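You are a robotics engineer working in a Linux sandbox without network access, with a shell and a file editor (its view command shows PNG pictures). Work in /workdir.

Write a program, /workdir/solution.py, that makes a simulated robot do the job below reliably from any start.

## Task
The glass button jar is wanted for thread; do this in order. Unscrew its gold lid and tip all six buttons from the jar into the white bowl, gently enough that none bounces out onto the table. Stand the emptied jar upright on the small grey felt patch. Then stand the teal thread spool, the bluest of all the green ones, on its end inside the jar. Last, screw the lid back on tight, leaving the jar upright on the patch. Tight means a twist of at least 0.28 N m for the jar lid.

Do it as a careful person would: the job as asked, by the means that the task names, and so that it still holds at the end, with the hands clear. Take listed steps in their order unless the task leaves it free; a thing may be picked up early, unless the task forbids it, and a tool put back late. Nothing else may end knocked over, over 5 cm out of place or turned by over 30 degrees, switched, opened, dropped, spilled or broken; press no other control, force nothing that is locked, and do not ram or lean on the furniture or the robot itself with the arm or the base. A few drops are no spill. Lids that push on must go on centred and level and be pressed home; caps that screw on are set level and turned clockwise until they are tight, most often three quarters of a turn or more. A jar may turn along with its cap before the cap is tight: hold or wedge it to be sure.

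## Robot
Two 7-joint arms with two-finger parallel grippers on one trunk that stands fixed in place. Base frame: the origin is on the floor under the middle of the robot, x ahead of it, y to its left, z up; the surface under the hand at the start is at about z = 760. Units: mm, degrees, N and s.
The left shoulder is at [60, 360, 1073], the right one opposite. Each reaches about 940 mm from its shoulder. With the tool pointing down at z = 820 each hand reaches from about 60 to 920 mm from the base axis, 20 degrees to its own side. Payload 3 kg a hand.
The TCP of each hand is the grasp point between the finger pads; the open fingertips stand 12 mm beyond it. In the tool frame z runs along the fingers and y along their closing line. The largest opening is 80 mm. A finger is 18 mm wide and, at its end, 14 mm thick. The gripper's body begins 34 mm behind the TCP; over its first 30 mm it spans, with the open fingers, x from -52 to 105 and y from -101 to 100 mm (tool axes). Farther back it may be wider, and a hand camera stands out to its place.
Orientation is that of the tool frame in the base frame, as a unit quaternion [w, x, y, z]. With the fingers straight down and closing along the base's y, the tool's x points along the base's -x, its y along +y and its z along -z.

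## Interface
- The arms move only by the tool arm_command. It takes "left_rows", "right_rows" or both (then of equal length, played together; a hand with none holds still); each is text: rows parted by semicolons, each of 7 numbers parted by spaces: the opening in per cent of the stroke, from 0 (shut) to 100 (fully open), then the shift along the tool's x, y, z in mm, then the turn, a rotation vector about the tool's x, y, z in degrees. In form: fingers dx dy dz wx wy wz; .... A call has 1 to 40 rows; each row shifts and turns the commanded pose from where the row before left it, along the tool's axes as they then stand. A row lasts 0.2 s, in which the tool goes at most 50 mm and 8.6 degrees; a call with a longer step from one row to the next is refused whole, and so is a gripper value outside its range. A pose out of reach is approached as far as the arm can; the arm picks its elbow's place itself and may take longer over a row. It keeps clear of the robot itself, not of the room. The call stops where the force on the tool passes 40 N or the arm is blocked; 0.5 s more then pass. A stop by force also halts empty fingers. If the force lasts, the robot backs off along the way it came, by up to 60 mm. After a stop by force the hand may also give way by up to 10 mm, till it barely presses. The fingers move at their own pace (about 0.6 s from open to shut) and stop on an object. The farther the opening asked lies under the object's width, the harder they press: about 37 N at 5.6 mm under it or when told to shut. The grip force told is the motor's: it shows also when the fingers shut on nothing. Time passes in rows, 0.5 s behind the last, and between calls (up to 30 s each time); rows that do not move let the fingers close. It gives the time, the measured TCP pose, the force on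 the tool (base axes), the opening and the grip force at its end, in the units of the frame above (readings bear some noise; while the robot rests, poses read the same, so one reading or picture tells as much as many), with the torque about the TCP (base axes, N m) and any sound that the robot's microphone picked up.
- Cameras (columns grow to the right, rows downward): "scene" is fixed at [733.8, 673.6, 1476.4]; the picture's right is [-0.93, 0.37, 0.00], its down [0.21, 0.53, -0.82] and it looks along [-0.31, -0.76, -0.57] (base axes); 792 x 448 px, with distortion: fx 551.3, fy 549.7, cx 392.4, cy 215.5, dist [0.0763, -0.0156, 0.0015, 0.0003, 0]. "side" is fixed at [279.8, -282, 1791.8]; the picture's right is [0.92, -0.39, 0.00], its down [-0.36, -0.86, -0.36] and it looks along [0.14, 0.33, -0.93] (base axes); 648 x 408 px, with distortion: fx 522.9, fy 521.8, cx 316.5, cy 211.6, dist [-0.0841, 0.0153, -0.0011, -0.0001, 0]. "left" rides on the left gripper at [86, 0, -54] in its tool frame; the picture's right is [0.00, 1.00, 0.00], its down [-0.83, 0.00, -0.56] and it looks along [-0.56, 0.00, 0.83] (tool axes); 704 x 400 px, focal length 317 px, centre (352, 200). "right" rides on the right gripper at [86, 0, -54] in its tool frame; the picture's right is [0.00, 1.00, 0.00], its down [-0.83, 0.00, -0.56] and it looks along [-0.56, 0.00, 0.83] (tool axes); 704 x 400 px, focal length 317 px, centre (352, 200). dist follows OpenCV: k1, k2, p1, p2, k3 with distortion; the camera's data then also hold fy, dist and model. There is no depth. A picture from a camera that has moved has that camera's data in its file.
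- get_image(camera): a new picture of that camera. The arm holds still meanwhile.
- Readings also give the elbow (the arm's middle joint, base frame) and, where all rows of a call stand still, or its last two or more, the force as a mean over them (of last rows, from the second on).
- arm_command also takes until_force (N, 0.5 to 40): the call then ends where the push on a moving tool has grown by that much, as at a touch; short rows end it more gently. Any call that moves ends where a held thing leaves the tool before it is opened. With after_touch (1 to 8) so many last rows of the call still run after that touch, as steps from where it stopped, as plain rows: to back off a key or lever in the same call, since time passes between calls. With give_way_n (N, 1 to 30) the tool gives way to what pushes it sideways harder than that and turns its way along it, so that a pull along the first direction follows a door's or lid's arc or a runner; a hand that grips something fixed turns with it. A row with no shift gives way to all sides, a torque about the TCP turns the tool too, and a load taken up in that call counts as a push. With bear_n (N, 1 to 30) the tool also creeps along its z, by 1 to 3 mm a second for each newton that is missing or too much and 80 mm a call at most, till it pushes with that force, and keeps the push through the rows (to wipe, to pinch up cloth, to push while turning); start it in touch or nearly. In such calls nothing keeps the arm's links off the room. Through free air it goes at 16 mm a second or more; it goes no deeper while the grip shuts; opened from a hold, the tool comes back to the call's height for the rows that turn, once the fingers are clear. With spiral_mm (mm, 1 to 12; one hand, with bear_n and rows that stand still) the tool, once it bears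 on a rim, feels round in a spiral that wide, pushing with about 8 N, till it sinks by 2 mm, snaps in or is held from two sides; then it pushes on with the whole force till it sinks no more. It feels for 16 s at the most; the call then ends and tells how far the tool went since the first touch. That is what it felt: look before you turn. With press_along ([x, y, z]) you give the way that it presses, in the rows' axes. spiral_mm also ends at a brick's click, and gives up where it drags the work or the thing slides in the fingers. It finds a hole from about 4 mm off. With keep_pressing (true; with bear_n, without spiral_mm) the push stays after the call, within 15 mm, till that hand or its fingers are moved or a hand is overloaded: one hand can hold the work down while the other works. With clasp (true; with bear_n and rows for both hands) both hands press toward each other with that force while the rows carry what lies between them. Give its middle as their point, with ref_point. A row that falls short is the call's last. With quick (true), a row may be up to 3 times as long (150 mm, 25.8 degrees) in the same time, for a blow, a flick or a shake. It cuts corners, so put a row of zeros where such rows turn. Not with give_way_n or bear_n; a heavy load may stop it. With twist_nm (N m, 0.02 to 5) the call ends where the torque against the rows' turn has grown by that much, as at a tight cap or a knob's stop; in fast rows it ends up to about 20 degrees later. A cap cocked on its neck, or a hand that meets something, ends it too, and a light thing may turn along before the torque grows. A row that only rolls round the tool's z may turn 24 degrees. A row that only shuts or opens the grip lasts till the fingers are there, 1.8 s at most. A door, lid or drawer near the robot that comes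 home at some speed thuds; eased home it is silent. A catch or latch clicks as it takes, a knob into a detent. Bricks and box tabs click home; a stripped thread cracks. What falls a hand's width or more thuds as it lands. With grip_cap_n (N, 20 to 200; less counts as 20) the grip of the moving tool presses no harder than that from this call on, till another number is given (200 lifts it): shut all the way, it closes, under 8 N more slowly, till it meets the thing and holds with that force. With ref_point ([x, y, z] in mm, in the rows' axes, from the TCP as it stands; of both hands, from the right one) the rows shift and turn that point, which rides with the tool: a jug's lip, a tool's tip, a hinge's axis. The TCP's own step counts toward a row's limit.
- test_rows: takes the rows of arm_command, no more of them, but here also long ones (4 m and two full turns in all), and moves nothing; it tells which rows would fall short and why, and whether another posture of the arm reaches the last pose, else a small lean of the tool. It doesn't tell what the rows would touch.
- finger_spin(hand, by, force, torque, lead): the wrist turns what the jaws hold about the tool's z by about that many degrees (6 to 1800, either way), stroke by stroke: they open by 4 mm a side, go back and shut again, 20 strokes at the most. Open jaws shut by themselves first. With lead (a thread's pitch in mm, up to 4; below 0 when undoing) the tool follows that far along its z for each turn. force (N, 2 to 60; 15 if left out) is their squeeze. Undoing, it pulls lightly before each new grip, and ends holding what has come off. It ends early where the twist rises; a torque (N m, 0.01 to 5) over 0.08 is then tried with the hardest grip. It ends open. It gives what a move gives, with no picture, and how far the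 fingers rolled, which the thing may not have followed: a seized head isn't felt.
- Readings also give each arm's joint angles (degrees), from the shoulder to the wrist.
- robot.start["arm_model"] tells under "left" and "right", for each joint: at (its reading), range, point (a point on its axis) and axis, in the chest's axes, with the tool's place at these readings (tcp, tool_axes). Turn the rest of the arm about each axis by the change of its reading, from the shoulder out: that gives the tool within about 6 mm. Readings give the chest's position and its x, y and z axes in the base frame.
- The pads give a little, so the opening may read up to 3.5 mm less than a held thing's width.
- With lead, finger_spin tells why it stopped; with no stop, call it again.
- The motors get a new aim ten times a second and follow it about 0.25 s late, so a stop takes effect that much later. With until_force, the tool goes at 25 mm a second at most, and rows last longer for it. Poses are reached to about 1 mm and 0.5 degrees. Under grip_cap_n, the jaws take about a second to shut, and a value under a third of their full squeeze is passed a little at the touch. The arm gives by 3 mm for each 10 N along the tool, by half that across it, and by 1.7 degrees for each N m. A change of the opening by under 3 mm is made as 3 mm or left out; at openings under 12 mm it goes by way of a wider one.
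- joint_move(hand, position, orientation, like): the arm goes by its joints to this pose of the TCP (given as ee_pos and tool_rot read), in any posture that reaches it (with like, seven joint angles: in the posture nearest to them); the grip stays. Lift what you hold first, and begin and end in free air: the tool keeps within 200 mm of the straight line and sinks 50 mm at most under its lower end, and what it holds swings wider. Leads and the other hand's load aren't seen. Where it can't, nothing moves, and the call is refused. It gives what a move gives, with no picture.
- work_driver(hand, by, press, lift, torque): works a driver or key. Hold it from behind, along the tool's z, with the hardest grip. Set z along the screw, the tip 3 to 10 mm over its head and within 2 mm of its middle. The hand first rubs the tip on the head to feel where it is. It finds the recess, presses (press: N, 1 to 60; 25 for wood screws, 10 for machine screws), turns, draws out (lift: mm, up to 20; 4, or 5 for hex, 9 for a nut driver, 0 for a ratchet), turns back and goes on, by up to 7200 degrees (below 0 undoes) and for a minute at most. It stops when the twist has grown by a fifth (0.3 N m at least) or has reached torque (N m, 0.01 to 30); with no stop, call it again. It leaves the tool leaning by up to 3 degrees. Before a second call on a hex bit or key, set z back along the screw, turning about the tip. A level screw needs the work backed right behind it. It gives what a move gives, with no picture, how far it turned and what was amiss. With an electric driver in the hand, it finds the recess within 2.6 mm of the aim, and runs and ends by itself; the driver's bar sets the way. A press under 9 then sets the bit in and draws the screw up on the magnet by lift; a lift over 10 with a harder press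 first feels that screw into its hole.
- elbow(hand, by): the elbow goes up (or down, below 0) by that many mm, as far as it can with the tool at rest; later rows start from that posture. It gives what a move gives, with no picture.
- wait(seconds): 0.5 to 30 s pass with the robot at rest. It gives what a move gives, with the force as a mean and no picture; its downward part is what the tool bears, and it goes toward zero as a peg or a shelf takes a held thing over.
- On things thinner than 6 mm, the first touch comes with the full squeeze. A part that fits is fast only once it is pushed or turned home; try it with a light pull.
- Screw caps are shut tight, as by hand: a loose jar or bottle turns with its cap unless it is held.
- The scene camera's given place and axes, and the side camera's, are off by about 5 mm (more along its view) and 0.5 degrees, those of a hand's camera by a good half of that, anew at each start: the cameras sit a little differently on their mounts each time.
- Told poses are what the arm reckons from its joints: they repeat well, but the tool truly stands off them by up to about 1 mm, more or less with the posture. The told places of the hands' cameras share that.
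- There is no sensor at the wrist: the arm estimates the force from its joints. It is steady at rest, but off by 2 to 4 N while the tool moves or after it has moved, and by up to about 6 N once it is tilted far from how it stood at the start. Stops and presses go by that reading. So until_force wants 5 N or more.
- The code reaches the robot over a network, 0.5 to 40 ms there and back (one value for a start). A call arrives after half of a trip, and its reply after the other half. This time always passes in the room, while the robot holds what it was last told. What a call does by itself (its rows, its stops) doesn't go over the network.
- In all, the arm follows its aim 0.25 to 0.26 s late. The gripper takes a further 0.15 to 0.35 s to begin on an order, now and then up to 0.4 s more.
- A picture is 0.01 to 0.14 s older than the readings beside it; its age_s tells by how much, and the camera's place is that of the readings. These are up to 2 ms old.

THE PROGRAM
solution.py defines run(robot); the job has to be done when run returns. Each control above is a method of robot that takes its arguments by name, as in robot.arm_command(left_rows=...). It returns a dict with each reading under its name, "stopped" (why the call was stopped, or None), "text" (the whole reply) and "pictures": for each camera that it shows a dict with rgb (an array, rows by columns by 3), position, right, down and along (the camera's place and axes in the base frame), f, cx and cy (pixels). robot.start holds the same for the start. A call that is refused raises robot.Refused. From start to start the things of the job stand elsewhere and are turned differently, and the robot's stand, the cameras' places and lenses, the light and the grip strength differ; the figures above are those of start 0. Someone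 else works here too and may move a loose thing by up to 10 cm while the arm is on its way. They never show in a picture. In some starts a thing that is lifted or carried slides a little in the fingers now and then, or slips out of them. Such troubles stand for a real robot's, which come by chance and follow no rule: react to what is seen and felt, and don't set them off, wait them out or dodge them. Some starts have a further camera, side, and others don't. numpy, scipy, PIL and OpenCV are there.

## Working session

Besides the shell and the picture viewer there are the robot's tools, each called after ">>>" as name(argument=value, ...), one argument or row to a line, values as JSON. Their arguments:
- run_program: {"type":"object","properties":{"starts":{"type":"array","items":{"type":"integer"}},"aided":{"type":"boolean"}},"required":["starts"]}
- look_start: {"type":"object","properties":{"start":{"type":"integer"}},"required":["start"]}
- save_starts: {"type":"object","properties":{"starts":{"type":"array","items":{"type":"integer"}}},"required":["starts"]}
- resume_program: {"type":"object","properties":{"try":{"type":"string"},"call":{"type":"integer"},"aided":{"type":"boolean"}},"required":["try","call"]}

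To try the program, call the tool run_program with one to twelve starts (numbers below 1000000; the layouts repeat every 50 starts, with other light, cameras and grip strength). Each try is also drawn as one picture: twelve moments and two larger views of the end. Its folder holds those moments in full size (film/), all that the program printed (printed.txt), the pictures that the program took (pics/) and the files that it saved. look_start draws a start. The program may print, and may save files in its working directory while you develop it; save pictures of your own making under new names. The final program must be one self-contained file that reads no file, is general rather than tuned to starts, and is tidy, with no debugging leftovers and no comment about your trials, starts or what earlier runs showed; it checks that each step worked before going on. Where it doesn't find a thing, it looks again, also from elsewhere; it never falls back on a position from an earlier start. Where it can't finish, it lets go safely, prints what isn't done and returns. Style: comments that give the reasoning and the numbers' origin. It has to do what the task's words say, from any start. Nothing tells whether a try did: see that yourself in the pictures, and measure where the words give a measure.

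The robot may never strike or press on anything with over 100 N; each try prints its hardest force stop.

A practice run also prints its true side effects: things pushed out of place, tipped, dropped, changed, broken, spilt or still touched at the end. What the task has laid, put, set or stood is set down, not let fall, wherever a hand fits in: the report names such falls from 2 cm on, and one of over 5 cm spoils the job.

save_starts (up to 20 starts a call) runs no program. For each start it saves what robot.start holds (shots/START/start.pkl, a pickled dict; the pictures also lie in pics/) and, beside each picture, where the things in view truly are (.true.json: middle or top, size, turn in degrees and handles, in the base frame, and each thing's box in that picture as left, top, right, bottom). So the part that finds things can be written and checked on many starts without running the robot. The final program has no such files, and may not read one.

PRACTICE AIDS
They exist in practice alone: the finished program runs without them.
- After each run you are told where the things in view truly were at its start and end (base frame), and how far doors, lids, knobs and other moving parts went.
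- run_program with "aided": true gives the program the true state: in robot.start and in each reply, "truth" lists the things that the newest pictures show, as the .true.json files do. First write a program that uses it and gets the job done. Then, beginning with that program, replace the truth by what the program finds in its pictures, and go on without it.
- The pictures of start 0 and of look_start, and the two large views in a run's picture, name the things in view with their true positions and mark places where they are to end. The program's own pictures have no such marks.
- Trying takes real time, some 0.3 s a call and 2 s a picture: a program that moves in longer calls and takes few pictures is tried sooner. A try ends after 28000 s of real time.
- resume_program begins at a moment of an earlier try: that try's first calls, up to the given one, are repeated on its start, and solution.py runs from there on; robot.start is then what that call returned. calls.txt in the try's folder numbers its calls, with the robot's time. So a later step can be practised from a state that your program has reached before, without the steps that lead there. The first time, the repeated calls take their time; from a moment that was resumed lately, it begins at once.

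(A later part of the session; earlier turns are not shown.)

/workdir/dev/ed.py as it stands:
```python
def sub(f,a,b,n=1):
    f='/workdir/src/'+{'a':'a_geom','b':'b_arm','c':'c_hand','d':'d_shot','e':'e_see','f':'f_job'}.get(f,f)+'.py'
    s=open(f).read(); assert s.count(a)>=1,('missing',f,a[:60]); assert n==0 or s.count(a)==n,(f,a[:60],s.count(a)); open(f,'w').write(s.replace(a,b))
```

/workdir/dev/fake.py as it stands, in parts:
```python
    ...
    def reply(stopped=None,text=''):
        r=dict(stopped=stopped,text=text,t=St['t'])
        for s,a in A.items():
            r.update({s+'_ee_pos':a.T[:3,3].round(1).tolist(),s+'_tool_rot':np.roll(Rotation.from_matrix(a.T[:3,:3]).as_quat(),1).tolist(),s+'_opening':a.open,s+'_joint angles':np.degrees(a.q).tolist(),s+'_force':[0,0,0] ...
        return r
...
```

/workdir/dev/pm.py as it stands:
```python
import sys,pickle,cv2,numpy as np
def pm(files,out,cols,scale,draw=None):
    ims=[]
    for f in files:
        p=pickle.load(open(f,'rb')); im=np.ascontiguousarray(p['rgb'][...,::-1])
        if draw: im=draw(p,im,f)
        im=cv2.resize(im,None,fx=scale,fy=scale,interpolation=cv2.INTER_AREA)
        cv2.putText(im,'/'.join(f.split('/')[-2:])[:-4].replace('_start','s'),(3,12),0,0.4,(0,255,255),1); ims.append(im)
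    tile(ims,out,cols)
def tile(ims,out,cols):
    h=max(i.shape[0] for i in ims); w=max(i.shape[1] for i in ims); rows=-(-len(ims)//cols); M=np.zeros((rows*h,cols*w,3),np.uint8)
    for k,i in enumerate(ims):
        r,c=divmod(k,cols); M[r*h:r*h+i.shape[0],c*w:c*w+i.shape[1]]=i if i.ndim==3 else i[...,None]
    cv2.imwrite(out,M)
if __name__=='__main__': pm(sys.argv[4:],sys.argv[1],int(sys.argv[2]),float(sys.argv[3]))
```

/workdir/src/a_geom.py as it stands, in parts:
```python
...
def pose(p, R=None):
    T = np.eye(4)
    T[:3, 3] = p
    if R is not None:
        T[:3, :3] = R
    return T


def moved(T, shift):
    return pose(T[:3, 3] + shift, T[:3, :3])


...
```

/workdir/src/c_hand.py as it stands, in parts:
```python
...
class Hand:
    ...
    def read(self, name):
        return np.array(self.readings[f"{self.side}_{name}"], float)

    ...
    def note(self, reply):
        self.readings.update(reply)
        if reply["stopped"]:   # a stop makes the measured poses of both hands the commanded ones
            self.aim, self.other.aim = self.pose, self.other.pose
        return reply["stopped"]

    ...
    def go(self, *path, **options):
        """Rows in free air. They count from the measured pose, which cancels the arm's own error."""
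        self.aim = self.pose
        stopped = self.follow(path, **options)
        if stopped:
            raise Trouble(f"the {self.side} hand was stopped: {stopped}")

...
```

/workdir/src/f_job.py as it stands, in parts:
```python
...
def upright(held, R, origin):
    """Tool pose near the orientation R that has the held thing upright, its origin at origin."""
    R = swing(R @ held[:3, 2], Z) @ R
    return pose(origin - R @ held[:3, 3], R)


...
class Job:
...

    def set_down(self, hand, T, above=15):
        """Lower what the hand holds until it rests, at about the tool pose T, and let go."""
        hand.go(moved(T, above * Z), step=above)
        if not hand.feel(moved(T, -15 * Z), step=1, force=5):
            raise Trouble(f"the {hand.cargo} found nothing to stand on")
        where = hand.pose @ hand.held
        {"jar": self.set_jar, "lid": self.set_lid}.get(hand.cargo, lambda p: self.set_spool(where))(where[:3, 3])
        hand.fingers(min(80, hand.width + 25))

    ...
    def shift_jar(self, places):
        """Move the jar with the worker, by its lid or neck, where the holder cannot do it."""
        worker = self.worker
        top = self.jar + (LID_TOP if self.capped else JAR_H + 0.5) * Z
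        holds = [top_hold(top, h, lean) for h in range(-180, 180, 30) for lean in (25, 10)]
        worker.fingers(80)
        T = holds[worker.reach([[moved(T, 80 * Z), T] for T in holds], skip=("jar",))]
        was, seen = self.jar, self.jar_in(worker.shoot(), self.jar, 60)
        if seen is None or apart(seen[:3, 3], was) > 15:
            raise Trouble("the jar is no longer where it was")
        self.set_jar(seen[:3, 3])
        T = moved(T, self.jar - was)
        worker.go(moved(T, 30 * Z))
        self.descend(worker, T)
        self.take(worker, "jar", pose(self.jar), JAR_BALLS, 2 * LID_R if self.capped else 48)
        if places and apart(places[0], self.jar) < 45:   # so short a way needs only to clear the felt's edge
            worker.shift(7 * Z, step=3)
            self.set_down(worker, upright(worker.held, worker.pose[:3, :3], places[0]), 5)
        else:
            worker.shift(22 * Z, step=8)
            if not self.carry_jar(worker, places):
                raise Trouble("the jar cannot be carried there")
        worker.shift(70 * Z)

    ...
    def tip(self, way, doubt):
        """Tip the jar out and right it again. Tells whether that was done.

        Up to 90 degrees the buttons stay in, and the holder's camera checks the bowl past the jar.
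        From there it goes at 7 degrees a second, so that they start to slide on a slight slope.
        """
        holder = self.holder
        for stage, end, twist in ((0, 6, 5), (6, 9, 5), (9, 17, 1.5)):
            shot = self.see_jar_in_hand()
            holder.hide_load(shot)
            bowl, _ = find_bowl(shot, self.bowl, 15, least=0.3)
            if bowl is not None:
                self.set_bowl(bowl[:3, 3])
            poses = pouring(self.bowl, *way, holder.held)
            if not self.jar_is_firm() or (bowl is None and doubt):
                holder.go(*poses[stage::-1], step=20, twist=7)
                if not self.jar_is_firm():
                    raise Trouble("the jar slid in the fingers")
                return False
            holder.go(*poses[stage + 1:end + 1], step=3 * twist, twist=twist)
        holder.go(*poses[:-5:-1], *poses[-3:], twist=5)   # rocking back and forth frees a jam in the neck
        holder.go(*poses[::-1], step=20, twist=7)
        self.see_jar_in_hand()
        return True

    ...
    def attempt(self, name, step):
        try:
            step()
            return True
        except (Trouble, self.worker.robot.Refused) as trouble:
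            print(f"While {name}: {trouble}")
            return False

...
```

```bash
cd /workdir && for r in 163 167; do echo == $r; n=$(grep -m1 "left the tool" runs/069_start$r/log.txt | awk '{print $1}'); ./lg 069_start$r $((n-12)) $((n+6)) | cut -c1-150 | grep -v "find_\|bluest\|shot \|see_felt" | head -40; awk -v n=$n '$1>=n-9 && $1<=n+3 && $2!="get_i"' runs/069_start$r/poses.txt | sed 's/.* R //' | cut -c1-60; done; python3 dev/pm.py /tmp/m.png 1 1.0 runs/069_start160/165_see_bowl_left.pkl
```

```text
== 163
 112 168.4 left.feel T[474.6 201.7 880.3] z[-21 -37 -91] -> False T[474.8 201.4 879.3] z[-21 -37 -91] 
 113 170.2 lid_spots 
 113 170.2 holds [308.7 338.3 763.] ((40,-40),(10,-50),(-10,-50))
 113 170.2 <holds -> [5] 
 113 170.2 <lid_spots -> [20] 
 113 170.2 put_aside left [20]
 114 173.1 set_down left T[465. 326.8 775.6] z[0 -42 -91]
 116 177.9 STOP arm_command stopped in row 17 (left hand): the force on the tool changed by as much as was asked; the commanded pose now lies on the r
 116 177.9 left.feel T[465. 326.8 760.6] z[0 -42 -91] -> True T[464.7 326.1 776.1] z[1 -42 -91] 
 117 179.1 left.fingers 79 opening 78.8 
 118 180.2 pour 
 121 185.5 lift_jar 
 122 187.3 see_jar_in_hand 
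 123 187.3 <see_jar_in_hand -> . 
 123 187.3 jar_is_firm 
 123 187.3 <jar_is_firm -> False 
 123 187.3 stand_here right
 123 187.3 set_down right T[466.8 197.1 838.] z[93 34 -16]
 124 188.5 STOP arm_command stopped in row 2 (right hand): the held thing left the tool; the commanded pose is now the measured one F [0.1, 1.9, -1.0]
 124 188.5 !! set_down the right hand was stopped: stopped in row 2 (right hand): the held thing left the tool; the commanded pose is now the measured
 124 188.5 !! stand_here the right hand was stopped: stopped in row 2 (right hand): the held thing left the tool; the commanded pose is now the measur
 124 188.5 !! lift_jar the right hand was stopped: stopped in row 2 (right hand): the held thing left the tool; the commanded pose is now the measured
 124 188.5 !! pour the right hand was stopped: stopped in row 2 (right hand): the held thing left the tool; the commanded pose is now the measured one
 124 188.5 let_go 
 124 188.5 free_worker 
 124 188.5 free_holder 
 124 188.5 carry_jar right [8]
 126 190.7 see_jar_in_hand 
 127 190.7 <see_jar_in_hand -> . 
 127 190.7 set_down right T[459.7 193.1 835.] z[93 34 -16]
 129 192.8 STOP arm_command stopped in row 3 (right hand): the force on the tool changed by as much as was asked; the commanded pose now lies on the r
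 129 192.8 right.feel T[459.7 193.1 820.] z[93 34 -16] -> True T[459.8 193.9 854.] z[93 34 -16] 
 130 193.9 right.fingers 80 opening 79.6 
 130 193.9 <carry_jar -> True 
 130 193.9 release_jar 
[464.6,196.7,813.0] o61.6 F[0.5,-1.6,3.2] M[-0.2,0.23,0.37] 
[464.8,196.7,813.0] o61.6 F[1.4,-1.0,2.0] M[-0.16,0.24,0.36]
[464.8,196.7,813.0] o61.6 F[1.4,-1.1,2.1] M[-0.19,0.24,0.39]
[464.9,196.7,813.0] o61.6 F[2.7,-0.3,2.3] M[-0.14,0.33,0.3] 
[464.7,196.8,813.0] o61.6 F[2.6,-1.2,2.6] M[-0.17,0.34,0.36]
[464.8,196.8,813.0] o61.6 F[3.0,-1.6,3.0] M[-0.17,0.38,0.45]
[464.7,196.7,813.0] o61.6 F[3.0,-1.8,3.3] M[-0.25,0.44,0.41]
[464.1,196.7,835.8] o60.5 F[2.4,-0.9,3.6] M[-0.05,0.1,0.36] 
[467.3,196.6,852.7] o47.1 F[2.1,-0.9,0.5] M[-0.1,-0.01,0.35]
[460.0,193.5,856.7] o46.6 F[0.7,-0.2,-0.7] M[-0.17,0.02,0.16
== 167
 140 212.2 left.fingers 79 opening 79.0 
 141 213.3 pour 
 144 220.6 lift_jar 
 145 221.7 see_jar_in_hand 
 146 221.7 <see_jar_in_hand -> . 
 146 221.7 jar_is_firm 
 146 221.7 <jar_is_firm -> True 
 146 221.7 plan_pour 
 147 221.7 <plan_pour -> ((-60,-25),[4]) 
 148 228.6 tip (-60,-25) True
 148 228.6 see_jar_in_hand 
 149 228.6 <see_jar_in_hand -> . 
 149 228.6 jar_is_firm 
 149 228.6 <jar_is_firm -> False 
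 150 229.7 jar_is_firm 
 150 229.7 <jar_is_firm -> False 
 150 229.7 !! tip the jar slid in the fingers
 150 229.7 !! pour the jar slid in the fingers
 150 229.7 let_go 
 150 229.7 free_worker 
 150 229.7 free_holder 
 150 229.7 carry_jar right [8]
 152 231.3 STOP arm_command stopped in row 1 (right hand): the held thing left the tool; the commanded pose is now the measured one F [0.5, -0.5, -1.2
 152 231.3 !! carry_jar the right hand was stopped: stopped in row 1 (right hand): the held thing left the tool; the commanded pose is now the measure
 152 231.3 !! free_holder the right hand was stopped: stopped in row 1 (right hand): the held thing left the tool; the commanded pose is now the measu
 155 236.8 free_worker 
 155 236.8 free_holder 
 156 238.4 right.fingers 80 opening 79.8 
 156 238.4 pour 
 156 238.4 see_bowl 
[518.0,2.4,813.8] o62.2 F[2.0,-2.0,3.4] M[0.21,0.35,0.04] q[
[518.0,2.3,813.8] o62.2 F[2.1,-1.1,2.5] M[0.23,0.32,0.06] q[
[518.3,2.2,836.1] o62.2 F[1.2,0.4,0.5] M[0.2,0.27,-0.16] q[9
[274.5,-26.8,872.2] o58.0 F[2.4,2.5,1.8] M[0.51,0.02,-0.34] 
[275.0,-12.9,898.8] o58.0 F[2.5,1.6,0.5] M[0.35,0.04,-0.36] 
[275.0,-12.7,899.0] o0.0 F[2.6,1.6,2.4] M[0.37,0.01,-0.36] q
[393.5,-168.7,988.0] o0.0 F[1.8,0.2,1.4] M[0.15,-0.03,-0.21]
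[401.6,-358.8,1079.5] o0.0 F[-2.2,1.2,1.8] M[-0.02,-0.33,0.0
[299.8,-500.1,1150.1] o0.0 F[-1.4,1.3,0.3] M[-0.03,-0.16,0.0
```

View /tmp/m.png

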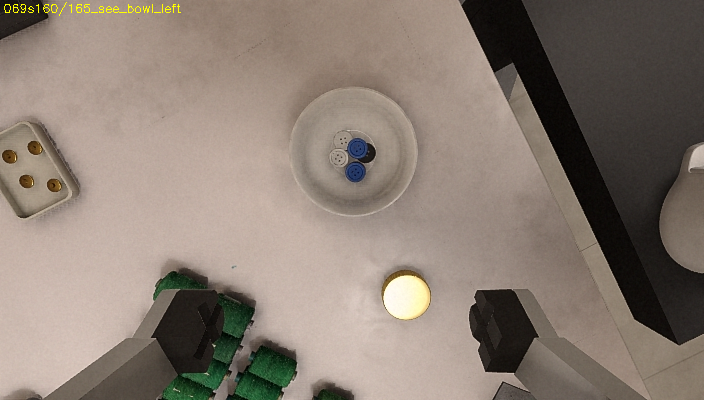

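```bash
cd /workdir && cat > /tmp/e2.py <<'E'
exec(open('dev/ed.py').read())
sub('c','''        if reply["stopped"]:   # a stop makes the measured poses of both hands the commanded ones
''','''        if "left the tool" in (reply["stopped"] or ""):   # only once the fingers rest does their opening tell
            self.readings.update(self.robot.wait(seconds=1))
        if reply["stopped"]:   # a stop makes the measured poses of both hands the commanded ones
''')
sub('f','''    def set_down(self, hand, T, above=15):
        """Lower what the hand holds until it rests, at about the tool pose T, and let go."""
        hand.go(moved(T, above * Z), step=above)
''','''    def set_down(self, hand, T):
        """Lower what the hand holds until it rests, at about the tool pose T, and let go."""
        above = np.clip(hand.pose[2, 3] - T[2, 3], 5, 15)
        hand.go(moved(T, above * Z), step=above)
''')
sub('f','''upright(worker.held, worker.pose[:3, :3], places[0]), 5)''','''upright(worker.held, worker.pose[:3, :3], places[0]))''')
sub('f','''                holder.go(*poses[stage::-1], step=20, twist=7)
''','''                if stage:
                    holder.go(*poses[stage::-1], step=20, twist=7)
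''')
E
python3 /tmp/e2.py && ./mk d && python3 dev/fake.py 0 1 2>&1 | tail -3; grep -n "set_down" src/f_job.py; cat src/a_geom.py | sed -n 1,111p
```

```text
2408 solution.py
0: t 475 cpu 6 calls 321 felt [0. 0.] tilt 170 fall 56 turn 9 | Done.
1: t 515 cpu 7 calls 352 felt [-0.  0.] tilt 170 fall 56 turn 10 | Done.
330:    def set_down(self, hand, T):
377:                self.set_down(hand, upright(hand.held, goal[:3, :3], place))
518:            self.set_down(worker, upright(worker.held, worker.pose[:3, :3], places[0]))
624:        self.set_down(hand, goals[hand.reach(paths, bias=bias)])
1134:        self.set_down(hand, upright(hand.held, hand.pose[:3, :3], below))
"""Empty the button jar into the bowl, stand it on the felt, put the teal spool in and close it.

The holder, as a rule the right hand, takes the jar from the side and pours. The worker, the other
hand, deals with the lid and the spool.
Things are found with the two hand cameras and looked at again just before they are touched.
Units are mm, degrees and N; a pose is a 4 x 4 matrix in the base frame.
"""
from collections import namedtuple
from functools import partial

import cv2
import numpy as np
from scipy import ndimage
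from scipy.optimize import least_squares
from scipy.spatial.distance import cdist
from scipy.spatial.transform import Rotation

# Sizes of the things, as measured on them. Heights on the jar count from its base.
TABLE = 760.0
JAR_R, JAR_H, JAR_FLOOR = 32.0, 98.0, 4.0
RING_R, RING_H = 25.4, 82.0          # centre line of the gold ring that stays on the neck
LID_R, LID_H, LID_TOP = 27.0, 15.0, 101.0
BOWL_R, BOWL_H = 60.0, 51.0
FELT_SIZE, FELT_H = (103.0, 73.0), 3.0
SPOOL_R, SPOOL_L, STUB = 17.5, 49.0, 3.5   # wound body, and the core that stands out at each end
X, Y, Z = np.eye(3)


class Trouble(Exception):
    """A step did not work out; the caller may look again and repeat it."""


# ---------------------------------------------------------------- geometry

def unit(v):
    return v / np.linalg.norm(v, axis=-1, keepdims=True)


def turn(axis, degrees):
    return Rotation.from_rotvec(np.radians(degrees) * np.asarray(axis, float)).as_matrix()


def toward(heading):
    return turn(Z, heading) @ X


def heading_of(v):
    return np.degrees(np.arctan2(v[1], v[0]))


def angle_between(a, b):
    return np.degrees(np.arctan2(np.linalg.norm(np.cross(a, b)), a @ b))


def swing(a, b):
    """The smallest rotation that takes direction a to direction b."""
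    return Rotation.align_vectors([b], [a])[0].as_matrix()


def at_height(p, z):
    return np.array([p[0], p[1], z], float)


def apart(a, b):
    """Distance as seen from above."""
    return np.linalg.norm(np.asarray(a)[..., :2] - np.asarray(b)[..., :2], axis=-1)


def pose(p, R=None):
    T = np.eye(4)
    T[:3, 3] = p
    if R is not None:
        T[:3, :3] = R
    return T


def moved(T, shift):
    return pose(T[:3, 3] + shift, T[:3, :3])


def backed(T, distance):
    """A tool pose drawn back along its fingers."""
    return moved(T, -distance * T[:3, 2])


def spun(T, centre, degrees):
    """T turned about the vertical through centre."""
    return pose(centre, turn(Z, degrees)) @ pose(-np.asarray(centre)) @ T


def tool(heading, lean=0.0):
    """Tool orientation: fingers swung from straight down toward heading by lean.

    With a positive lean the hand's camera is on the lower side, with a negative one on top.
    """
    return turn(Z, heading) @ turn(Y, -lean) @ np.diag([-1.0, 1.0, -1.0])


def densify(poses, step, twist):
    """The poses with enough others between them that no step is over step mm or twist degrees."""
    out = [poses[0]]
    for a, b in zip(poses, poses[1:]):
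        shift = b[:3, 3] - a[:3, 3]
        spin = Rotation.from_matrix(a[:3, :3].T @ b[:3, :3]).as_rotvec(degrees=True)
        n = max(1, int(np.ceil(max(np.linalg.norm(shift) / step, np.linalg.norm(spin) / twist) - 1e-6)))
        parts = np.arange(1, n + 1)[:, None] / n
        turns = Rotation.from_rotvec(parts * spin, degrees=True).as_matrix()
        out += [pose(a[:3, 3] + s * shift, a[:3, :3] @ R) for s, R in zip(parts, turns)]
    return out
```

```bash
cd /workdir && cat > /tmp/e3.py <<'E'
exec(open('dev/ed.py').read())
sub('f','''        except (Trouble, self.worker.robot.Refused) as trouble:
''','''        # The last three are how a fit fails on a picture that shows nothing of use.
        except (Trouble, self.worker.robot.Refused, ValueError, IndexError, cv2.error) as trouble:
''')
E
python3 /tmp/e3.py && ./mk d
```

```text
2409 solution.py
```

>>> run_program(
  starts=[169,170,171,172,173,174,175,176,177,178],
  aided=true,
)

```text
start 169: the program ran to its end; ended at 708 s after 463 calls; force stops 0; side effects: none; picture: runs/070_start169/film.png
truly, at the start (base frame, mm): button jar middle [544.0, 190.0, 809.0], turned -11.0 degrees; damping bowl middle [628.0, -114.0, 786.0], turned -22.0 degrees; button middle [558.0, 187.0, 766.0], turned -11.0 degrees; button middle [540.0, 203.0, 766.0], turned 29.0 degrees; button middle [535.0, 180.0, 766.0], turned 69.0 degrees; button middle [553.0, 200.0, 769.0], turned 109.0 degrees; button middle [531.0, 193.0, 769.0], turned 149.0 degrees; button middle [548.0, 177.0, 769.0], turned -171.0 degrees; felt patch middle [347.0, 349.0, 761.0], turned 103.0 degrees; thread spool middle [808.0, 139.0, 778.0], turned 31.0 degrees; snap press lever middle [812.0, -210.0, 1070.0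], turned to -0.0 degrees (shut 0.0, open 32.0); jar lid middle [544.0, 190.0, 854.0], turned -11.0 degrees; press ram middle [872.0, -210.0, 922.0], slid to -0.0 (shut 0.0, open 39.0); sticky tape roll middle [742.0, -283.0, 805.0], turned -8.0 degrees; tailors chalk middle [602.0, -269.0, 763.0], turned -70.0 degrees; lint roller middle [669.0, 396.0, 785.0], turned 1.0 degrees
truly, at the end (base frame, mm): button jar middle [343.0, 348.0, 812.0], turned 54.0 degrees; damping bowl middle [628.0, -114.0, 786.0], turned -22.0 degrees; button middle [646.0, -113.0, 769.0], turned -7.0 degrees; button middle [638.0, -105.0, 774.0], turned -7.0 degrees; button middle [628.0, -100.0, 771.0], turned 39.0 degrees; button middle [609.0, -109.0, 769.0], turned 154.0 degrees; button middle [610.0, -119.0, 772.0], turned 89.0 degrees; button middle [626.0, -123.0, 769.0], turned -133.0 degrees; felt patch middle [347.0, 349.0, 761.0], turned 103.0 degrees; thread spool middle [337.0, 340.0, 795.0], turned -175.0 degrees; jar lid middle [343.0, 348.0, 857.0], turned 121.0 degrees
truly, parts that move: snap press lever turns from 0 (shut) to 32 (open) degrees: -0 at the start, -0 to -0 on the way, -0 at the end; press ram slides from 0 (shut) to 39 (open) mm: -0 at the start, -0 to -0 on the way, -0 at the end; handwheel turns from 0 (shut) to 360 (open) degrees: -0 at the start, -0 to -0 on the way, -0 at the end; bobbin winder shaft turns from 0 (shut) to 360 (open) degrees: 0 at the start, 0 to 0 on the way, 0 at the end; lint roller drum turns from 0 (shut) to 360 (open) degrees: 0 at the start, 0 to 0 on the way, 0 at the end
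While screwing the lid on: the left hand was stopped: stopped in row 9 (left hand): the held thing left the tool; the commanded pose is now the measured one
While screwing the lid on: the left hand was stopped: stopped in row 3 (left hand): the held thing left the tool; the commanded pose is now the measured one
The lid is tightened to about 0.64 N m.
Done.

start 170: the program ran to its end; ended at 483 s after 322 calls; force stops 0; side effects: none; picture: runs/070_start170/film.png
truly, at the start (base frame, mm): button jar middle [385.0, 275.0, 809.0], turned -82.0 degrees; damping bowl middle [306.0, -10.0, 786.0], turned 39.0 degrees; button middle [387.0, 261.0, 766.0], turned -82.0 degrees; button middle [396.0, 283.0, 766.0], turned -42.0 degrees; button middle [372.0, 280.0, 766.0], turned -2.0 degrees; button middle [398.0, 270.0, 769.0], turned 38.0 degrees; button middle [383.0, 289.0, 769.0], turned 78.0 degrees; button middle [374.0, 267.0, 769.0], turned 118.0 degrees; felt patch middle [357.0, 172.0, 761.0], turned -137.0 degrees; thread spool middle [758.0, 139.0, 778.0], turned 31.0 degrees; jar lid middle [385.0, 275.0, 854.0], turned -82.0 degrees; stitch length dial middle [644.0, 651.0, 978.0], turned to -20.0 degrees (shut -60.0, open 60.0); handwheel middle [705.0, 581.0, 975.0], turned to -0.0 degrees (shut 0.0, open 360.0); snap press lever middle [762.0, -210.0, 1070.0], turned to -0.0 degrees (shut 0.0, open 32.0); lint roller middle [619.0, 396.0, 785.0], turned 1.0 degrees; stitch pattern dial middle [644.0, 651.0, 895.0], turned to -60.0 degrees (shut -60.0, open 60.0)
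truly, at the end (base frame, mm): button jar middle [355.0, 172.0, 812.0], turned -118.0 degrees; damping bowl middle [306.0, -10.0, 786.0], turned 39.0 degrees; button middle [289.0, -16.0, 769.0], turned -79.0 degrees; button middle [299.0, 5.0, 769.0], turned -154.0 degrees; button middle [325.0, -5.0, 772.0], turned -138.0 degrees; button middle [306.0, -30.0, 772.0], turned -62.0 degrees; button middle [317.0, -26.0, 772.0], turned -9.0 degrees; button middle [324.0, -14.0, 769.0], turned 70.0 degrees; felt patch middle [358.0, 172.0, 761.0], turned -137.0 degrees; thread spool middle [354.0, 172.0, 795.0], turned 155.0 degrees; stitch length dial middle [644.0, 651.0, 978.0], turned to -20.0 degrees (shut -60.0, open 60.0); bobbin winder shaft middle [695.0, 640.0, 1039.0], turned to 0.0 degrees (shut 0.0, open 360.0); jar lid middle [355.0, 172.0, 857.0], turned 24.0 degrees; bobbin winder lever middle [687.0, 692.0, 1043.0], slid to 0.0 (shut 0.0, open 20.0); handwheel middle [705.0, 581.0, 975.0], turned to -0.0 degrees (shut 0.0, open 360.0)
truly, parts that move: stitch length dial turns from -60 (shut) to 60 (open) degrees: -20 at the start, -20 to -20 on the way, -20 at the end; handwheel turns from 0 (shut) to 360 (open) degrees: -0 at the start, -0 to -0 on the way, -0 at the end; snap press lever turns from 0 (shut) to 32 (open) degrees: -0 at the start, -0 to -0 on the way, -0 at the end; stitch pattern dial turns from -60 (shut) to 60 (open) degrees: -60 at the start, -60 to -60 on the way, -60 at the end; bobbin winder shaft turns from 0 (shut) to 360 (open) degrees: 0 at the start, 0 to 0 on the way, 0 at the end; press ram slides from 0 (shut) to 39 (open) mm: -0 at the start, -0 to -0 on the way, -0 at the end; lint roller drum turns from 0 (shut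) to 360 (open) degrees: 0 at the start, 0 to 0 on the way, 0 at the end; bobbin winder lever slides from 0 (shut) to 20 (open) mm: 0 at the start, 0 to 0 on the way, 0 at the end
The lid is tightened to about 0.84 N m.
Done.

start 171: the program ran to its end; ended at 573 s after 400 calls; force stops 0; side effects: none; picture: runs/070_start171/film.png
truly, at the start (base frame, mm): button jar middle [313.0, 31.0, 809.0], turned 43.0 degrees; damping bowl middle [373.0, -102.0, 786.0], turned 14.0 degrees; button middle [316.0, 17.0, 766.0], turned 123.0 degrees; button middle [310.0, 44.0, 769.0], turned 163.0 degrees; felt patch middle [328.0, 460.0, 761.0], turned 114.0 degrees; thread spool middle [758.0, 139.0, 778.0], turned 31.0 degrees; snap press lever middle [762.0, -210.0, 1070.0], turned to -0.0 degrees (shut 0.0, open 32.0); press ram middle [822.0, -210.0, 922.0], slid to -0.0 (shut 0.0, open 39.0); handwheel middle [705.0, 581.0, 975.0], turned to -0.0 degrees (shut 0.0, open 360.0); snap fastener middle [698.0, -101.0, 766.0], turned -90.0 degrees; bobbin winder shaft middle [695.0, 640.0, 1039.0], turned to 0.0 degrees (shut 0.0, open 360.0); leaf green thread spool middle [640.0, 69.0, 777.0], turned 33.0 degrees; snap fastener middle [691.0, -143.0, 766.0], turned -90.0 degrees; lint roller middle [619.0, 396.0, 785.0], turned 1.0 degrees; stitch length dial middle [644.0, 651.0, 978.0], turned to -20.0 degrees (shut -60.0, open 60.0); snap tray middle [710.0, -125.0, 767.0], turned -94.0 degrees
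truly, at the end (base frame, mm): button jar middle [321.0, 458.0, 812.0], turned 121.0 degrees; damping bowl middle [373.0, -102.0, 786.0], turned 14.0 degrees; button middle [384.0, -118.0, 773.0], turned 2.0 degrees; button middle [389.0, -106.0, 769.0], turned 155.0 degrees; button middle [394.0, -96.0, 776.0], turned 168.0 degrees; button middle [384.0, -101.0, 772.0], turned -145.0 degrees; button middle [364.0, -91.0, 771.0], turned 22.0 degrees; button middle [381.0, -79.0, 772.0], turned 58.0 degrees; felt patch middle [326.0, 459.0, 761.0], turned 114.0 degrees; thread spool middle [322.0, 458.0, 795.0], turned -168.0 degrees; jar lid middle [321.0, 458.0, 857.0], turned 171.0 degrees; stitch length dial middle [644.0, 651.0, 978.0], turned to -20.0 degrees (shut -60.0, open 60.0); bobbin winder shaft middle [695.0, 640.0, 1039.0], turned to 0.0 degrees (shut 0.0, open 360.0); bobbin winder lever middle [687.0, 692.0, 1043.0], slid to 0.0 (shut 0.0, open 20.0); handwheel middle [705.0, 581.0, 975.0], turned to -0.0 degrees (shut 0.0, open 360.0)
truly, parts that move: snap press lever turns from 0 (shut) to 32 (open) degrees: -0 at the start, -0 to -0 on the way, -0 at the end; press ram slides from 0 (shut) to 39 (open) mm: -0 at the start, -0 to -0 on the way, -0 at the end; handwheel turns from 0 (shut) to 360 (open) degrees: -0 at the start, -0 to -0 on the way, -0 at the end; bobbin winder shaft turns from 0 (shut) to 360 (open) degrees: 0 at the start, 0 to 0 on the way, 0 at the end; stitch length dial turns from -60 (shut) to 60 (open) degrees: -20 at the start, -20 to -20 on the way, -20 at the end; lint roller drum turns from 0 (shut) to 360 (open) degrees: 0 at the start, 0 to 0 on the way, 0 at the end; power switch slides from 0 (shut) to 22 (open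) mm: 0 at the start, 0 to 0 on the way, 0 at the end; stitch pattern dial turns from -60 (shut) to 60 (open) degrees: -60 at the start, -60 to -60 on the way, -60 at the end
While screwing the lid on: the arm has no room to turn the lid here
The lid is tightened to about 0.57 N m.
Done.

start 172: the program ran to its end; ended at 467 s after 310 calls; force stops 0; side effects: none; picture: runs/070_start172/film.png
truly, at the start (base frame, mm): button jar middle [306.0, 187.0, 809.0], turned 6.0 degrees; damping bowl middle [492.0, -317.0, 786.0], turned 75.0 degrees; button middle [320.0, 188.0, 766.0], turned 6.0 degrees; button middle [298.0, 198.0, 766.0], turned 46.0 degrees; button middle [312.0, 200.0, 769.0], turned 126.0 degrees; button middle [292.0, 185.0, 769.0], turned 166.0 degrees; felt patch middle [499.0, 271.0, 761.0], turned -151.0 degrees; thread spool middle [808.0, 139.0, 778.0], turned 31.0 degrees; snap press lever middle [812.0, -210.0, 1070.0], turned to -0.0 degrees (shut 0.0, open 32.0); jar lid middle [306.0, 187.0, 854.0], turned 6.0 degrees; press ram middle [872.0, -210.0, 922.0], slid to -0.0 (shut 0.0, open 39.0); leaf green thread spool middle [690.0, 69.0, 777.0], turned 33.0 degrees; taped bottle green thread spool middle [659.0, 116.0, 777.0], turned 34.0 degrees; snap fastener middle [748.0, -101.0, 766.0], turned -90.0 degrees; snap fastener middle [741.0, -143.0, 766.0], turned -90.0 degrees; taped bottle green thread spool middle [686.0, 136.0, 777.0], turned 34.0 degrees
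truly, at the end (base frame, mm): button jar middle [496.0, 273.0, 812.0], turned -10.0 degrees; damping bowl middle [492.0, -317.0, 786.0], turned 75.0 degrees; button middle [510.0, -325.0, 769.0], turned -53.0 degrees; button middle [492.0, -320.0, 771.0], turned 113.0 degrees; button middle [490.0, -298.0, 769.0], turned 169.0 degrees; button middle [509.0, -321.0, 775.0], turned 47.0 degrees; button middle [511.0, -342.0, 777.0], turned -161.0 degrees; button middle [496.0, -339.0, 778.0], turned -70.0 degrees; felt patch middle [499.0, 274.0, 761.0], turned -151.0 degrees; thread spool middle [498.0, 274.0, 795.0], turned 174.0 degrees; jar lid middle [496.0, 273.0, 857.0], turned -133.0 degrees
truly, parts that move: snap press lever turns from 0 (shut) to 32 (open) degrees: -0 at the start, -0 to -0 on the way, -0 at the end; press ram slides from 0 (shut) to 39 (open) mm: -0 at the start, -0 to -0 on the way, -0 at the end; lint roller drum turns from 0 (shut) to 360 (open) degrees: 0 at the start, 0 to 0 on the way, 0 at the end; stitch length dial turns from -60 (shut) to 60 (open) degrees: -20 at the start, -20 to -20 on the way, -20 at the end; handwheel turns from 0 (shut) to 360 (open) degrees: -0 at the start, -0 to -0 on the way, -0 at the end; bobbin winder shaft turns from 0 (shut) to 360 (open) degrees: 0 at the start, 0 to 0 on the way, 0 at the end; stitch pattern dial turns from -60 (shut) to 60 (open) degrees: -60 at the start, -60 to -60 on the way, -60 at the end; bobbin winder lever slides from 0 (shut) to 20 (open) mm: 0 at the start, 0 to 0 on the way, 0 at the end
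The lid is tightened to about 0.65 N m.
Done.

start 173: the program ran to its end; ended at 618 s after 412 calls; force stops 0; side effects: none; picture: runs/070_start173/film.png
truly, at the start (base frame, mm): button jar middle [539.0, -38.0, 809.0], turned 82.0 degrees; damping bowl middle [305.0, -301.0, 786.0], turned -179.0 degrees; button middle [541.0, -24.0, 766.0], turned 82.0 degrees; button middle [526.0, -43.0, 766.0], turned 122.0 degrees; button middle [528.0, -29.0, 769.0], turned -158.0 degrees; button middle [537.0, -52.0, 769.0], turned -118.0 degrees; button middle [552.0, -33.0, 769.0], turned -78.0 degrees; felt patch middle [354.0, 54.0, 761.0], turned 52.0 degrees; thread spool middle [758.0, 139.0, 778.0], turned 31.0 degrees; snap press lever middle [762.0, -210.0, 1070.0], turned to -0.0 degrees (shut 0.0, open 32.0); sticky tape roll middle [692.0, -283.0, 805.0], turned -8.0 degrees; press ram middle [822.0, -210.0, 922.0], slid to -0.0 (shut 0.0, open 39.0); sponge middle [665.0, -370.0, 776.0]; tape dispenser middle [670.0, -280.0, 787.0], turned -8.0 degrees; tailors chalk middle [552.0, -269.0, 763.0], turned -70.0 degrees; handwheel middle [705.0, 581.0, 975.0], turned to -0.0 degrees (shut 0.0, open 360.0)
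truly, at the end (base frame, mm): button jar middle [357.0, 54.0, 812.0], turned 155.0 degrees; damping bowl middle [305.0, -301.0, 786.0], turned -179.0 degrees; button middle [319.0, -290.0, 769.0], turned 33.0 degrees; button middle [291.0, -327.0, 774.0], turned -167.0 degrees; button middle [287.0, -296.0, 769.0], turned -36.0 degrees; button middle [293.0, -308.0, 774.0], turned -95.0 degrees; button middle [321.0, -312.0, 772.0], turned 103.0 degrees; button middle [309.0, -316.0, 771.0], turned 167.0 degrees; felt patch middle [357.0, 56.0, 761.0], turned 52.0 degrees; thread spool middle [347.0, 54.0, 795.0], turned 139.0 degrees; stitch length dial middle [644.0, 651.0, 978.0], turned to -20.0 degrees (shut -60.0, open 60.0); bobbin winder lever middle [687.0, 692.0, 1043.0], slid to 0.0 (shut 0.0, open 20.0); handwheel middle [705.0, 581.0, 975.0], turned to -0.0 degrees (shut 0.0, open 360.0)
truly, parts that move: snap press lever turns from 0 (shut) to 32 (open) degrees: -0 at the start, -0 to -0 on the way, -0 at the end; press ram slides from 0 (shut) to 39 (open) mm: -0 at the start, -0 to -0 on the way, -0 at the end; handwheel turns from 0 (shut) to 360 (open) degrees: -0 at the start, -0 to -0 on the way, -0 at the end; lint roller drum turns from 0 (shut) to 360 (open) degrees: 0 at the start, 0 to 0 on the way, 0 at the end; stitch length dial turns from -60 (shut) to 60 (open) degrees: -20 at the start, -20 to -20 on the way, -20 at the end; bobbin winder lever slides from 0 (shut) to 20 (open) mm: 0 at the start, 0 to 0 on the way, 0 at the end
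The lid is tightened to about 0.63 N m.
Done.

start 174: the program ran to its end; ended at 489 s after 331 calls; force stops 0; side effects: none; picture: runs/070_start174/film.png
truly, at the start (base frame, mm): button jar middle [325.0, 137.0, 809.0], turned -151.0 degrees; damping bowl middle [356.0, -237.0, 786.0], turned 76.0 degrees; button middle [337.0, 130.0, 766.0], turned -111.0 degrees; button middle [325.0, 123.0, 769.0], turned -31.0 degrees; button middle [337.0, 144.0, 769.0], turned 9.0 degrees; button middle [313.0, 144.0, 769.0], turned 49.0 degrees; felt patch middle [276.0, -45.0, 761.0], turned 172.0 degrees; thread spool middle [758.0, 39.0, 778.0], turned 31.0 degrees; snap press lever middle [762.0, -310.0, 1070.0], turned to -0.0 degrees (shut 0.0, open 32.0); handwheel middle [705.0, 481.0, 975.0], turned to -0.0 degrees (shut 0.0, open 360.0); stitch length dial middle [644.0, 551.0, 978.0], turned to -20.0 degrees (shut -60.0, open 60.0); bobbin winder shaft middle [695.0, 540.0, 1039.0], turned to 0.0 degrees (shut 0.0, open 360.0); lint roller middle [619.0, 296.0, 785.0], turned 1.0 degrees; press ram middle [822.0, -310.0, 922.0], slid to -0.0 (shut 0.0, open 39.0); bobbin winder lever middle [687.0, 592.0, 1043.0], slid to 0.0 (shut 0.0, open 20.0); stitch pattern dial middle [644.0, 551.0, 895.0], turned to -60.0 degrees (shut -60.0, open 60.0)
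truly, at the end (base frame, mm): button jar middle [278.0, -44.0, 812.0], turned -52.0 degrees; damping bowl middle [356.0, -237.0, 786.0], turned 76.0 degrees; button middle [352.0, -256.0, 773.0], turned -146.0 degrees; button middle [339.0, -255.0, 772.0], turned 170.0 degrees; button middle [371.0, -225.0, 772.0], turned -153.0 degrees; button middle [354.0, -234.0, 769.0], turned -68.0 degrees; button middle [374.0, -241.0, 769.0], turned 152.0 degrees; button middle [371.0, -249.0, 773.0], turned 19.0 degrees; felt patch middle [277.0, -44.0, 761.0], turned 172.0 degrees; thread spool middle [279.0, -45.0, 795.0], turned 154.0 degrees; stitch length dial middle [644.0, 551.0, 978.0], turned to -20.0 degrees (shut -60.0, open 60.0); bobbin winder lever middle [687.0, 592.0, 1043.0], slid to 0.0 (shut 0.0, open 20.0); bobbin winder shaft middle [695.0, 540.0, 1039.0], turned to 0.0 degrees (shut 0.0, open 360.0); stitch pattern dial middle [644.0, 551.0, 895.0], turned to -60.0 degrees (shut -60.0, open 60.0); speed slider middle [645.0, 700.0, 983.0], slid to 0.0 (shut 0.0, open 40.0); handwheel middle [705.0, 481.0, 975.0], turned to -0.0 degrees (shut 0.0, open 360.0)
truly, parts that move: snap press lever turns from 0 (shut) to 32 (open) degrees: -0 at the start, -0 to -0 on the way, -0 at the end; handwheel turns from 0 (shut) to 360 (open) degrees: -0 at the start, -0 to -0 on the way, -0 at the end; stitch length dial turns from -60 (shut) to 60 (open) degrees: -20 at the start, -20 to -20 on the way, -20 at the end; bobbin winder shaft turns from 0 (shut) to 360 (open) degrees: 0 at the start, 0 to 0 on the way, 0 at the end; press ram slides from 0 (shut) to 39 (open) mm: -0 at the start, -0 to -0 on the way, -0 at the end; bobbin winder lever slides from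 0 (shut) to 20 (open) mm: 0 at the start, 0 to 0 on the way, 0 at the end; stitch pattern dial turns from -60 (shut) to 60 (open) degrees: -60 at the start, -60 to -60 on the way, -60 at the end; lint roller drum turns from 0 (shut) to 360 (open) degrees: 0 at the start, 0 to 0 on the way, 0 at the end
The lid is tightened to about 0.62 N m.
Done.

start 175: the program ran to its end; ended at 457 s after 316 calls; force stops 0; side effects: none; picture: runs/070_start175/film.png
truly, at the start (base frame, mm): button jar middle [282.0, -114.0, 809.0], turned 142.0 degrees; damping bowl middle [388.0, -323.0, 786.0], turned -27.0 degrees; button middle [271.0, -106.0, 766.0], turned 142.0 degrees; button middle [280.0, -128.0, 766.0], turned -178.0 degrees; button middle [269.0, -119.0, 769.0], turned -98.0 degrees; button middle [293.0, -122.0, 769.0], turned -58.0 degrees; button middle [284.0, -100.0, 769.0], turned -18.0 degrees; felt patch middle [413.0, 164.0, 761.0], turned -43.0 degrees; thread spool middle [708.0, 89.0, 778.0], turned 31.0 degrees; snap press lever middle [712.0, -260.0, 1070.0], turned to -0.0 degrees (shut 0.0, open 32.0); taped jade green thread spool middle [630.0, 192.0, 775.0], turned 33.0 degrees; taped forest green thread spool middle [604.0, 176.0, 776.0], turned 33.0 degrees; leaf green thread spool middle [676.0, 139.0, 778.0], turned 34.0 degrees; taped leaf green thread spool middle [647.0, 120.0, 777.0], turned 34.0 degrees; handwheel middle [655.0, 531.0, 975.0], turned to -0.0 degrees (shut 0.0, open 360.0); forest green thread spool middle [578.0, 158.0, 775.0], turned 33.0 degrees
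truly, at the end (base frame, mm): button jar middle [411.0, 164.0, 812.0], turned 172.0 degrees; damping bowl middle [388.0, -323.0, 786.0], turned -27.0 degrees; button middle [387.0, -347.0, 773.0], turned -37.0 degrees; button middle [374.0, -324.0, 769.0], turned -158.0 degrees; button middle [397.0, -308.0, 769.0], turned 11.0 degrees; button middle [371.0, -347.0, 774.0], turned 136.0 degrees; button middle [402.0, -329.0, 769.0], turned -163.0 degrees; button middle [404.0, -341.0, 774.0], turned -126.0 degrees; felt patch middle [413.0, 166.0, 761.0], turned -43.0 degrees; thread spool middle [412.0, 165.0, 795.0], turned 154.0 degrees; linen square middle [504.0, -623.0, 773.0], its own corners [[370.0, -502.0, 773.0], [378.0, -739.0, 774.0], [621.0, -736.0, 773.0], [614.0, -499.0, 774.0]], 100% lying open; pressing mat middle [500.0, -620.0, 766.0], turned -89.0 degrees
truly, parts that move: snap press lever turns from 0 (shut) to 32 (open) degrees: -0 at the start, -0 to -0 on the way, -0 at the end; handwheel turns from 0 (shut) to 360 (open) degrees: -0 at the start, -0 to -0 on the way, -0 at the end; bobbin winder shaft turns from 0 (shut) to 360 (open) degrees: 0 at the start, 0 to 0 on the way, 0 at the end; stitch length dial turns from -60 (shut) to 60 (open) degrees: -20 at the start, -20 to -20 on the way, -20 at the end; press ram slides from 0 (shut) to 39 (open) mm: -0 at the start, -0 to -0 on the way, -0 at the end; stitch pattern dial turns from -60 (shut) to 60 (open) degrees: -60 at the start, -60 to -60 on the way, -60 at the end; speed slider slides from 0 (shut) to 40 (open) mm: 0 at the start, 0 to 0 on the way, 0 at the end
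The lid is tightened to about 0.83 N m.
Done.

start 176: the program ran to its end; ended at 465 s after 311 calls; force stops 0; side effects: none; picture: runs/070_start176/film.png
truly, at the start (base frame, mm): button jar middle [531.0, 84.0, 809.0], turned 157.0 degrees; damping bowl middle [418.0, -197.0, 786.0], turned -122.0 degrees; button middle [533.0, 70.0, 766.0], turned -163.0 degrees; button middle [542.0, 92.0, 766.0], turned -123.0 degrees; button middle [520.0, 76.0, 769.0], turned -83.0 degrees; button middle [544.0, 79.0, 769.0], turned -43.0 degrees; button middle [529.0, 98.0, 769.0], turned -3.0 degrees; felt patch middle [403.0, 350.0, 761.0], turned 170.0 degrees; thread spool middle [808.0, 139.0, 778.0], turned 31.0 degrees; snap press lever middle [812.0, -210.0, 1070.0], turned to -0.0 degrees (shut 0.0, open 32.0); jar lid middle [531.0, 84.0, 854.0], turned 157.0 degrees; press ram middle [872.0, -210.0, 922.0], slid to -0.0 (shut 0.0, open 39.0); sticky tape roll middle [742.0, -283.0, 805.0], turned -8.0 degrees; tailors chalk middle [602.0, -269.0, 763.0], turned -70.0 degrees; tape dispenser middle [720.0, -280.0, 787.0], turned -8.0 degrees; moss green thread spool middle [618.0, 278.0, 775.0], turned 34.0 degrees
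truly, at the end (base frame, mm): button jar middle [408.0, 348.0, 812.0], turned -179.0 degrees; damping bowl middle [418.0, -197.0, 786.0], turned -122.0 degrees; button middle [437.0, -212.0, 777.0], turned 36.0 degrees; button middle [413.0, -198.0, 773.0], turned 56.0 degrees; button middle [403.0, -209.0, 769.0], turned 161.0 degrees; button middle [428.0, -214.0, 771.0], turned -127.0 degrees; button middle [424.0, -200.0, 771.0], turned 168.0 degrees; button middle [422.0, -178.0, 771.0], turned 112.0 degrees; felt patch middle [403.0, 351.0, 761.0], turned 171.0 degrees; thread spool middle [408.0, 348.0, 795.0], turned -166.0 degrees; jar lid middle [408.0, 348.0, 857.0], turned 27.0 degrees
truly, parts that move: snap press lever turns from 0 (shut) to 32 (open) degrees: -0 at the start, -0 to -0 on the way, -0 at the end; press ram slides from 0 (shut) to 39 (open) mm: -0 at the start, -0 to -0 on the way, -0 at the end; handwheel turns from 0 (shut) to 360 (open) degrees: -0 at the start, -0 to -0 on the way, -0 at the end; stitch length dial turns from -60 (shut) to 60 (open) degrees: -20 at the start, -20 to -20 on the way, -20 at the end; bobbin winder shaft turns from 0 (shut) to 360 (open) degrees: 0 at the start, 0 to 0 on the way, 0 at the end; lint roller drum turns from 0 (shut) to 360 (open) degrees: 0 at the start, 0 to 0 on the way, 0 at the end
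The lid is tightened to about 0.61 N m.
Done.

start 177: the program ran to its end; ended at 569 s after 388 calls; force stops 0; side effects: none; picture: runs/070_start177/film.png
truly, at the start (base frame, mm): button jar middle [489.0, 27.0, 809.0], turned -142.0 degrees; damping bowl middle [340.0, -347.0, 786.0], turned 149.0 degrees; button middle [478.0, 18.0, 766.0], turned -142.0 degrees; button middle [502.0, 22.0, 766.0], turned -102.0 degrees; button middle [491.0, 13.0, 769.0], turned -22.0 degrees; button middle [500.0, 35.0, 769.0], turned 18.0 degrees; button middle [476.0, 32.0, 769.0], turned 58.0 degrees; felt patch middle [326.0, 133.0, 761.0], turned 19.0 degrees; thread spool middle [758.0, 89.0, 778.0], turned 31.0 degrees; snap press lever middle [762.0, -260.0, 1070.0], turned to -0.0 degrees (shut 0.0, open 32.0); press ram middle [822.0, -260.0, 922.0], slid to -0.0 (shut 0.0, open 39.0); jar lid middle [489.0, 27.0, 854.0], turned -142.0 degrees; sticky tape roll middle [692.0, -333.0, 805.0], turned -8.0 degrees; tape dispenser middle [670.0, -330.0, 787.0], turned -8.0 degrees; tailors chalk middle [552.0, -319.0, 763.0], turned -70.0 degrees; snap fastener middle [691.0, -193.0, 766.0], turned -90.0 degrees
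truly, at the end (base frame, mm): button jar middle [327.0, 134.0, 812.0], turned 175.0 degrees; damping bowl middle [340.0, -347.0, 786.0], turned 149.0 degrees; button middle [338.0, -377.0, 774.0], turned -1.0 degrees; button middle [334.0, -356.0, 772.0], turned -76.0 degrees; button middle [357.0, -353.0, 772.0], turned 120.0 degrees; button middle [334.0, -349.0, 769.0], turned -96.0 degrees; button middle [313.0, -350.0, 773.0], turned -109.0 degrees; button middle [355.0, -355.0, 769.0], turned -133.0 degrees; felt patch middle [327.0, 135.0, 761.0], turned 20.0 degrees; thread spool middle [326.0, 134.0, 795.0], turned 168.0 degrees; stitch length dial middle [644.0, 601.0, 978.0], turned to -20.0 degrees (shut -60.0, open 60.0); bobbin winder shaft middle [695.0, 590.0, 1039.0], turned to 0.0 degrees (shut 0.0, open 360.0); bobbin winder lever middle [687.0, 642.0, 1043.0], slid to 0.0 (shut 0.0, open 20.0); stitch pattern dial middle [644.0, 601.0, 895.0], turned to -60.0 degrees (shut -60.0, open 60.0); handwheel middle [705.0, 531.0, 975.0], turned to -0.0 degrees (shut 0.0, open 360.0)
truly, parts that move: snap press lever turns from 0 (shut) to 32 (open) degrees: -0 at the start, -0 to -0 on the way, -0 at the end; press ram slides from 0 (shut) to 39 (open) mm: -0 at the start, -0 to -0 on the way, -0 at the end; stitch length dial turns from -60 (shut) to 60 (open) degrees: -20 at the start, -20 to -20 on the way, -20 at the end; handwheel turns from 0 (shut) to 360 (open) degrees: -0 at the start, -0 to -0 on the way, -0 at the end; bobbin winder shaft turns from 0 (shut) to 360 (open) degrees: 0 at the start, 0 to 0 on the way, 0 at the end; bobbin winder lever slides from 0 (shut) to 20 (open) mm: 0 at the start, 0 to 0 on the way, 0 at the end;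 stitch pattern dial turns from -60 (shut) to 60 (open) degrees: -60 at the start, -60 to -60 on the way, -60 at the end
While tipping the buttons into the bowl: the jar slid in the fingers
While tipping the buttons into the bowl: the right hand was stopped: stopped in row 7 (right hand): the held thing left the tool; the commanded pose is now the measured one
The lid is tightened to about 0.83 N m.
Done.

start 178: the program ran to its end; ended at 629 s after 412 calls; force stops 1, the hardest at 40 N; side effects: none; picture: runs/070_start178/film.png
truly, at the start (base frame, mm): button jar middle [559.0, -152.0, 809.0], turned 107.0 degrees; damping bowl middle [392.0, -94.0, 786.0], turned -55.0 degrees; button middle [555.0, -139.0, 766.0], turned 107.0 degrees; button middle [550.0, -162.0, 766.0], turned 147.0 degrees; button middle [572.0, -155.0, 766.0], turned -173.0 degrees; button middle [546.0, -149.0, 769.0], turned -133.0 degrees; button middle [563.0, -165.0, 769.0], turned -93.0 degrees; button middle [568.0, -142.0, 769.0], turned -53.0 degrees; felt patch middle [454.0, 141.0, 761.0], turned -156.0 degrees; thread spool middle [758.0, 89.0, 778.0], turned 31.0 degrees; snap press lever middle [762.0, -260.0, 1070.0], turned to -0.0 degrees (shut 0.0, open 32.0); jar lid middle [559.0, -152.0, 854.0], turned 107.0 degrees; forest green thread spool middle [601.0, 144.0, 775.0], turned 33.0 degrees; taped bottle green thread spool middle [609.0, 66.0, 777.0], turned 34.0 degrees; forest green thread spool middle [628.0, 158.0, 775.0], turned 33.0 degrees; moss green thread spool middle [568.0, 228.0, 775.0], turned 34.0 degrees
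truly, at the end (base frame, mm): button jar middle [456.0, 142.0, 812.0], turned 161.0 degrees; damping bowl middle [392.0, -94.0, 786.0], turned -55.0 degrees; button middle [378.0, -84.0, 772.0], turned 43.0 degrees; button middle [417.0, -89.0, 778.0], turned 124.0 degrees; button middle [374.0, -97.0, 769.0], turned 177.0 degrees; button middle [393.0, -101.0, 771.0], turned -145.0 degrees; button middle [414.0, -108.0, 773.0], turned -164.0 degrees; button middle [399.0, -77.0, 769.0], turned -111.0 degrees; felt patch middle [455.0, 141.0, 761.0], turned -156.0 degrees; thread spool middle [461.0, 151.0, 795.0], turned -153.0 degrees; stitch length dial middle [644.0, 601.0, 978.0], turned to -20.0 degrees (shut -60.0, open 60.0); bobbin winder shaft middle [695.0, 590.0, 1039.0], turned to 0.0 degrees (shut 0.0, open 360.0); bobbin winder lever middle [687.0, 642.0, 1043.0], slid to 0.0 (shut 0.0, open 20.0); stitch pattern dial middle [644.0, 601.0, 895.0], turned to -60.0 degrees (shut -60.0, open 60.0); handwheel middle [705.0, 531.0, 975.0], turned to -0.0 degrees (shut 0.0, open 360.0)
truly, parts that move: snap press lever turns from 0 (shut) to 32 (open) degrees: -0 at the start, -0 to -0 on the way, -0 at the end; press ram slides from 0 (shut) to 39 (open) mm: -0 at the start, -0 to -0 on the way, -0 at the end; stitch length dial turns from -60 (shut) to 60 (open) degrees: -20 at the start, -20 to -20 on the way, -20 at the end; handwheel turns from 0 (shut) to 360 (open) degrees: -0 at the start, -0 to -0 on the way, -0 at the end; bobbin winder shaft turns from 0 (shut) to 360 (open) degrees: 0 at the start, 0 to 0 on the way, 0 at the end; bobbin winder lever slides from 0 (shut) to 20 (open) mm: 0 at the start, 0 to 0 on the way, 0 at the end; stitch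 pattern dial turns from -60 (shut) to 60 (open) degrees: -60 at the start, -60 to -60 on the way, -60 at the end; lint roller drum turns from 0 (shut) to 360 (open) degrees: 0 at the start, 0 to 0 on the way, 0 at the end
While unscrewing the lid: the right hand was stopped: stopped in row 3 (right hand): the force on the tool passed its limit at 40 N (the readings are from after the stop); the commanded pose is now the measured one
While unscrewing the lid: the right hand met something
The lid is tightened to about 0.73 N m.
Done.
```

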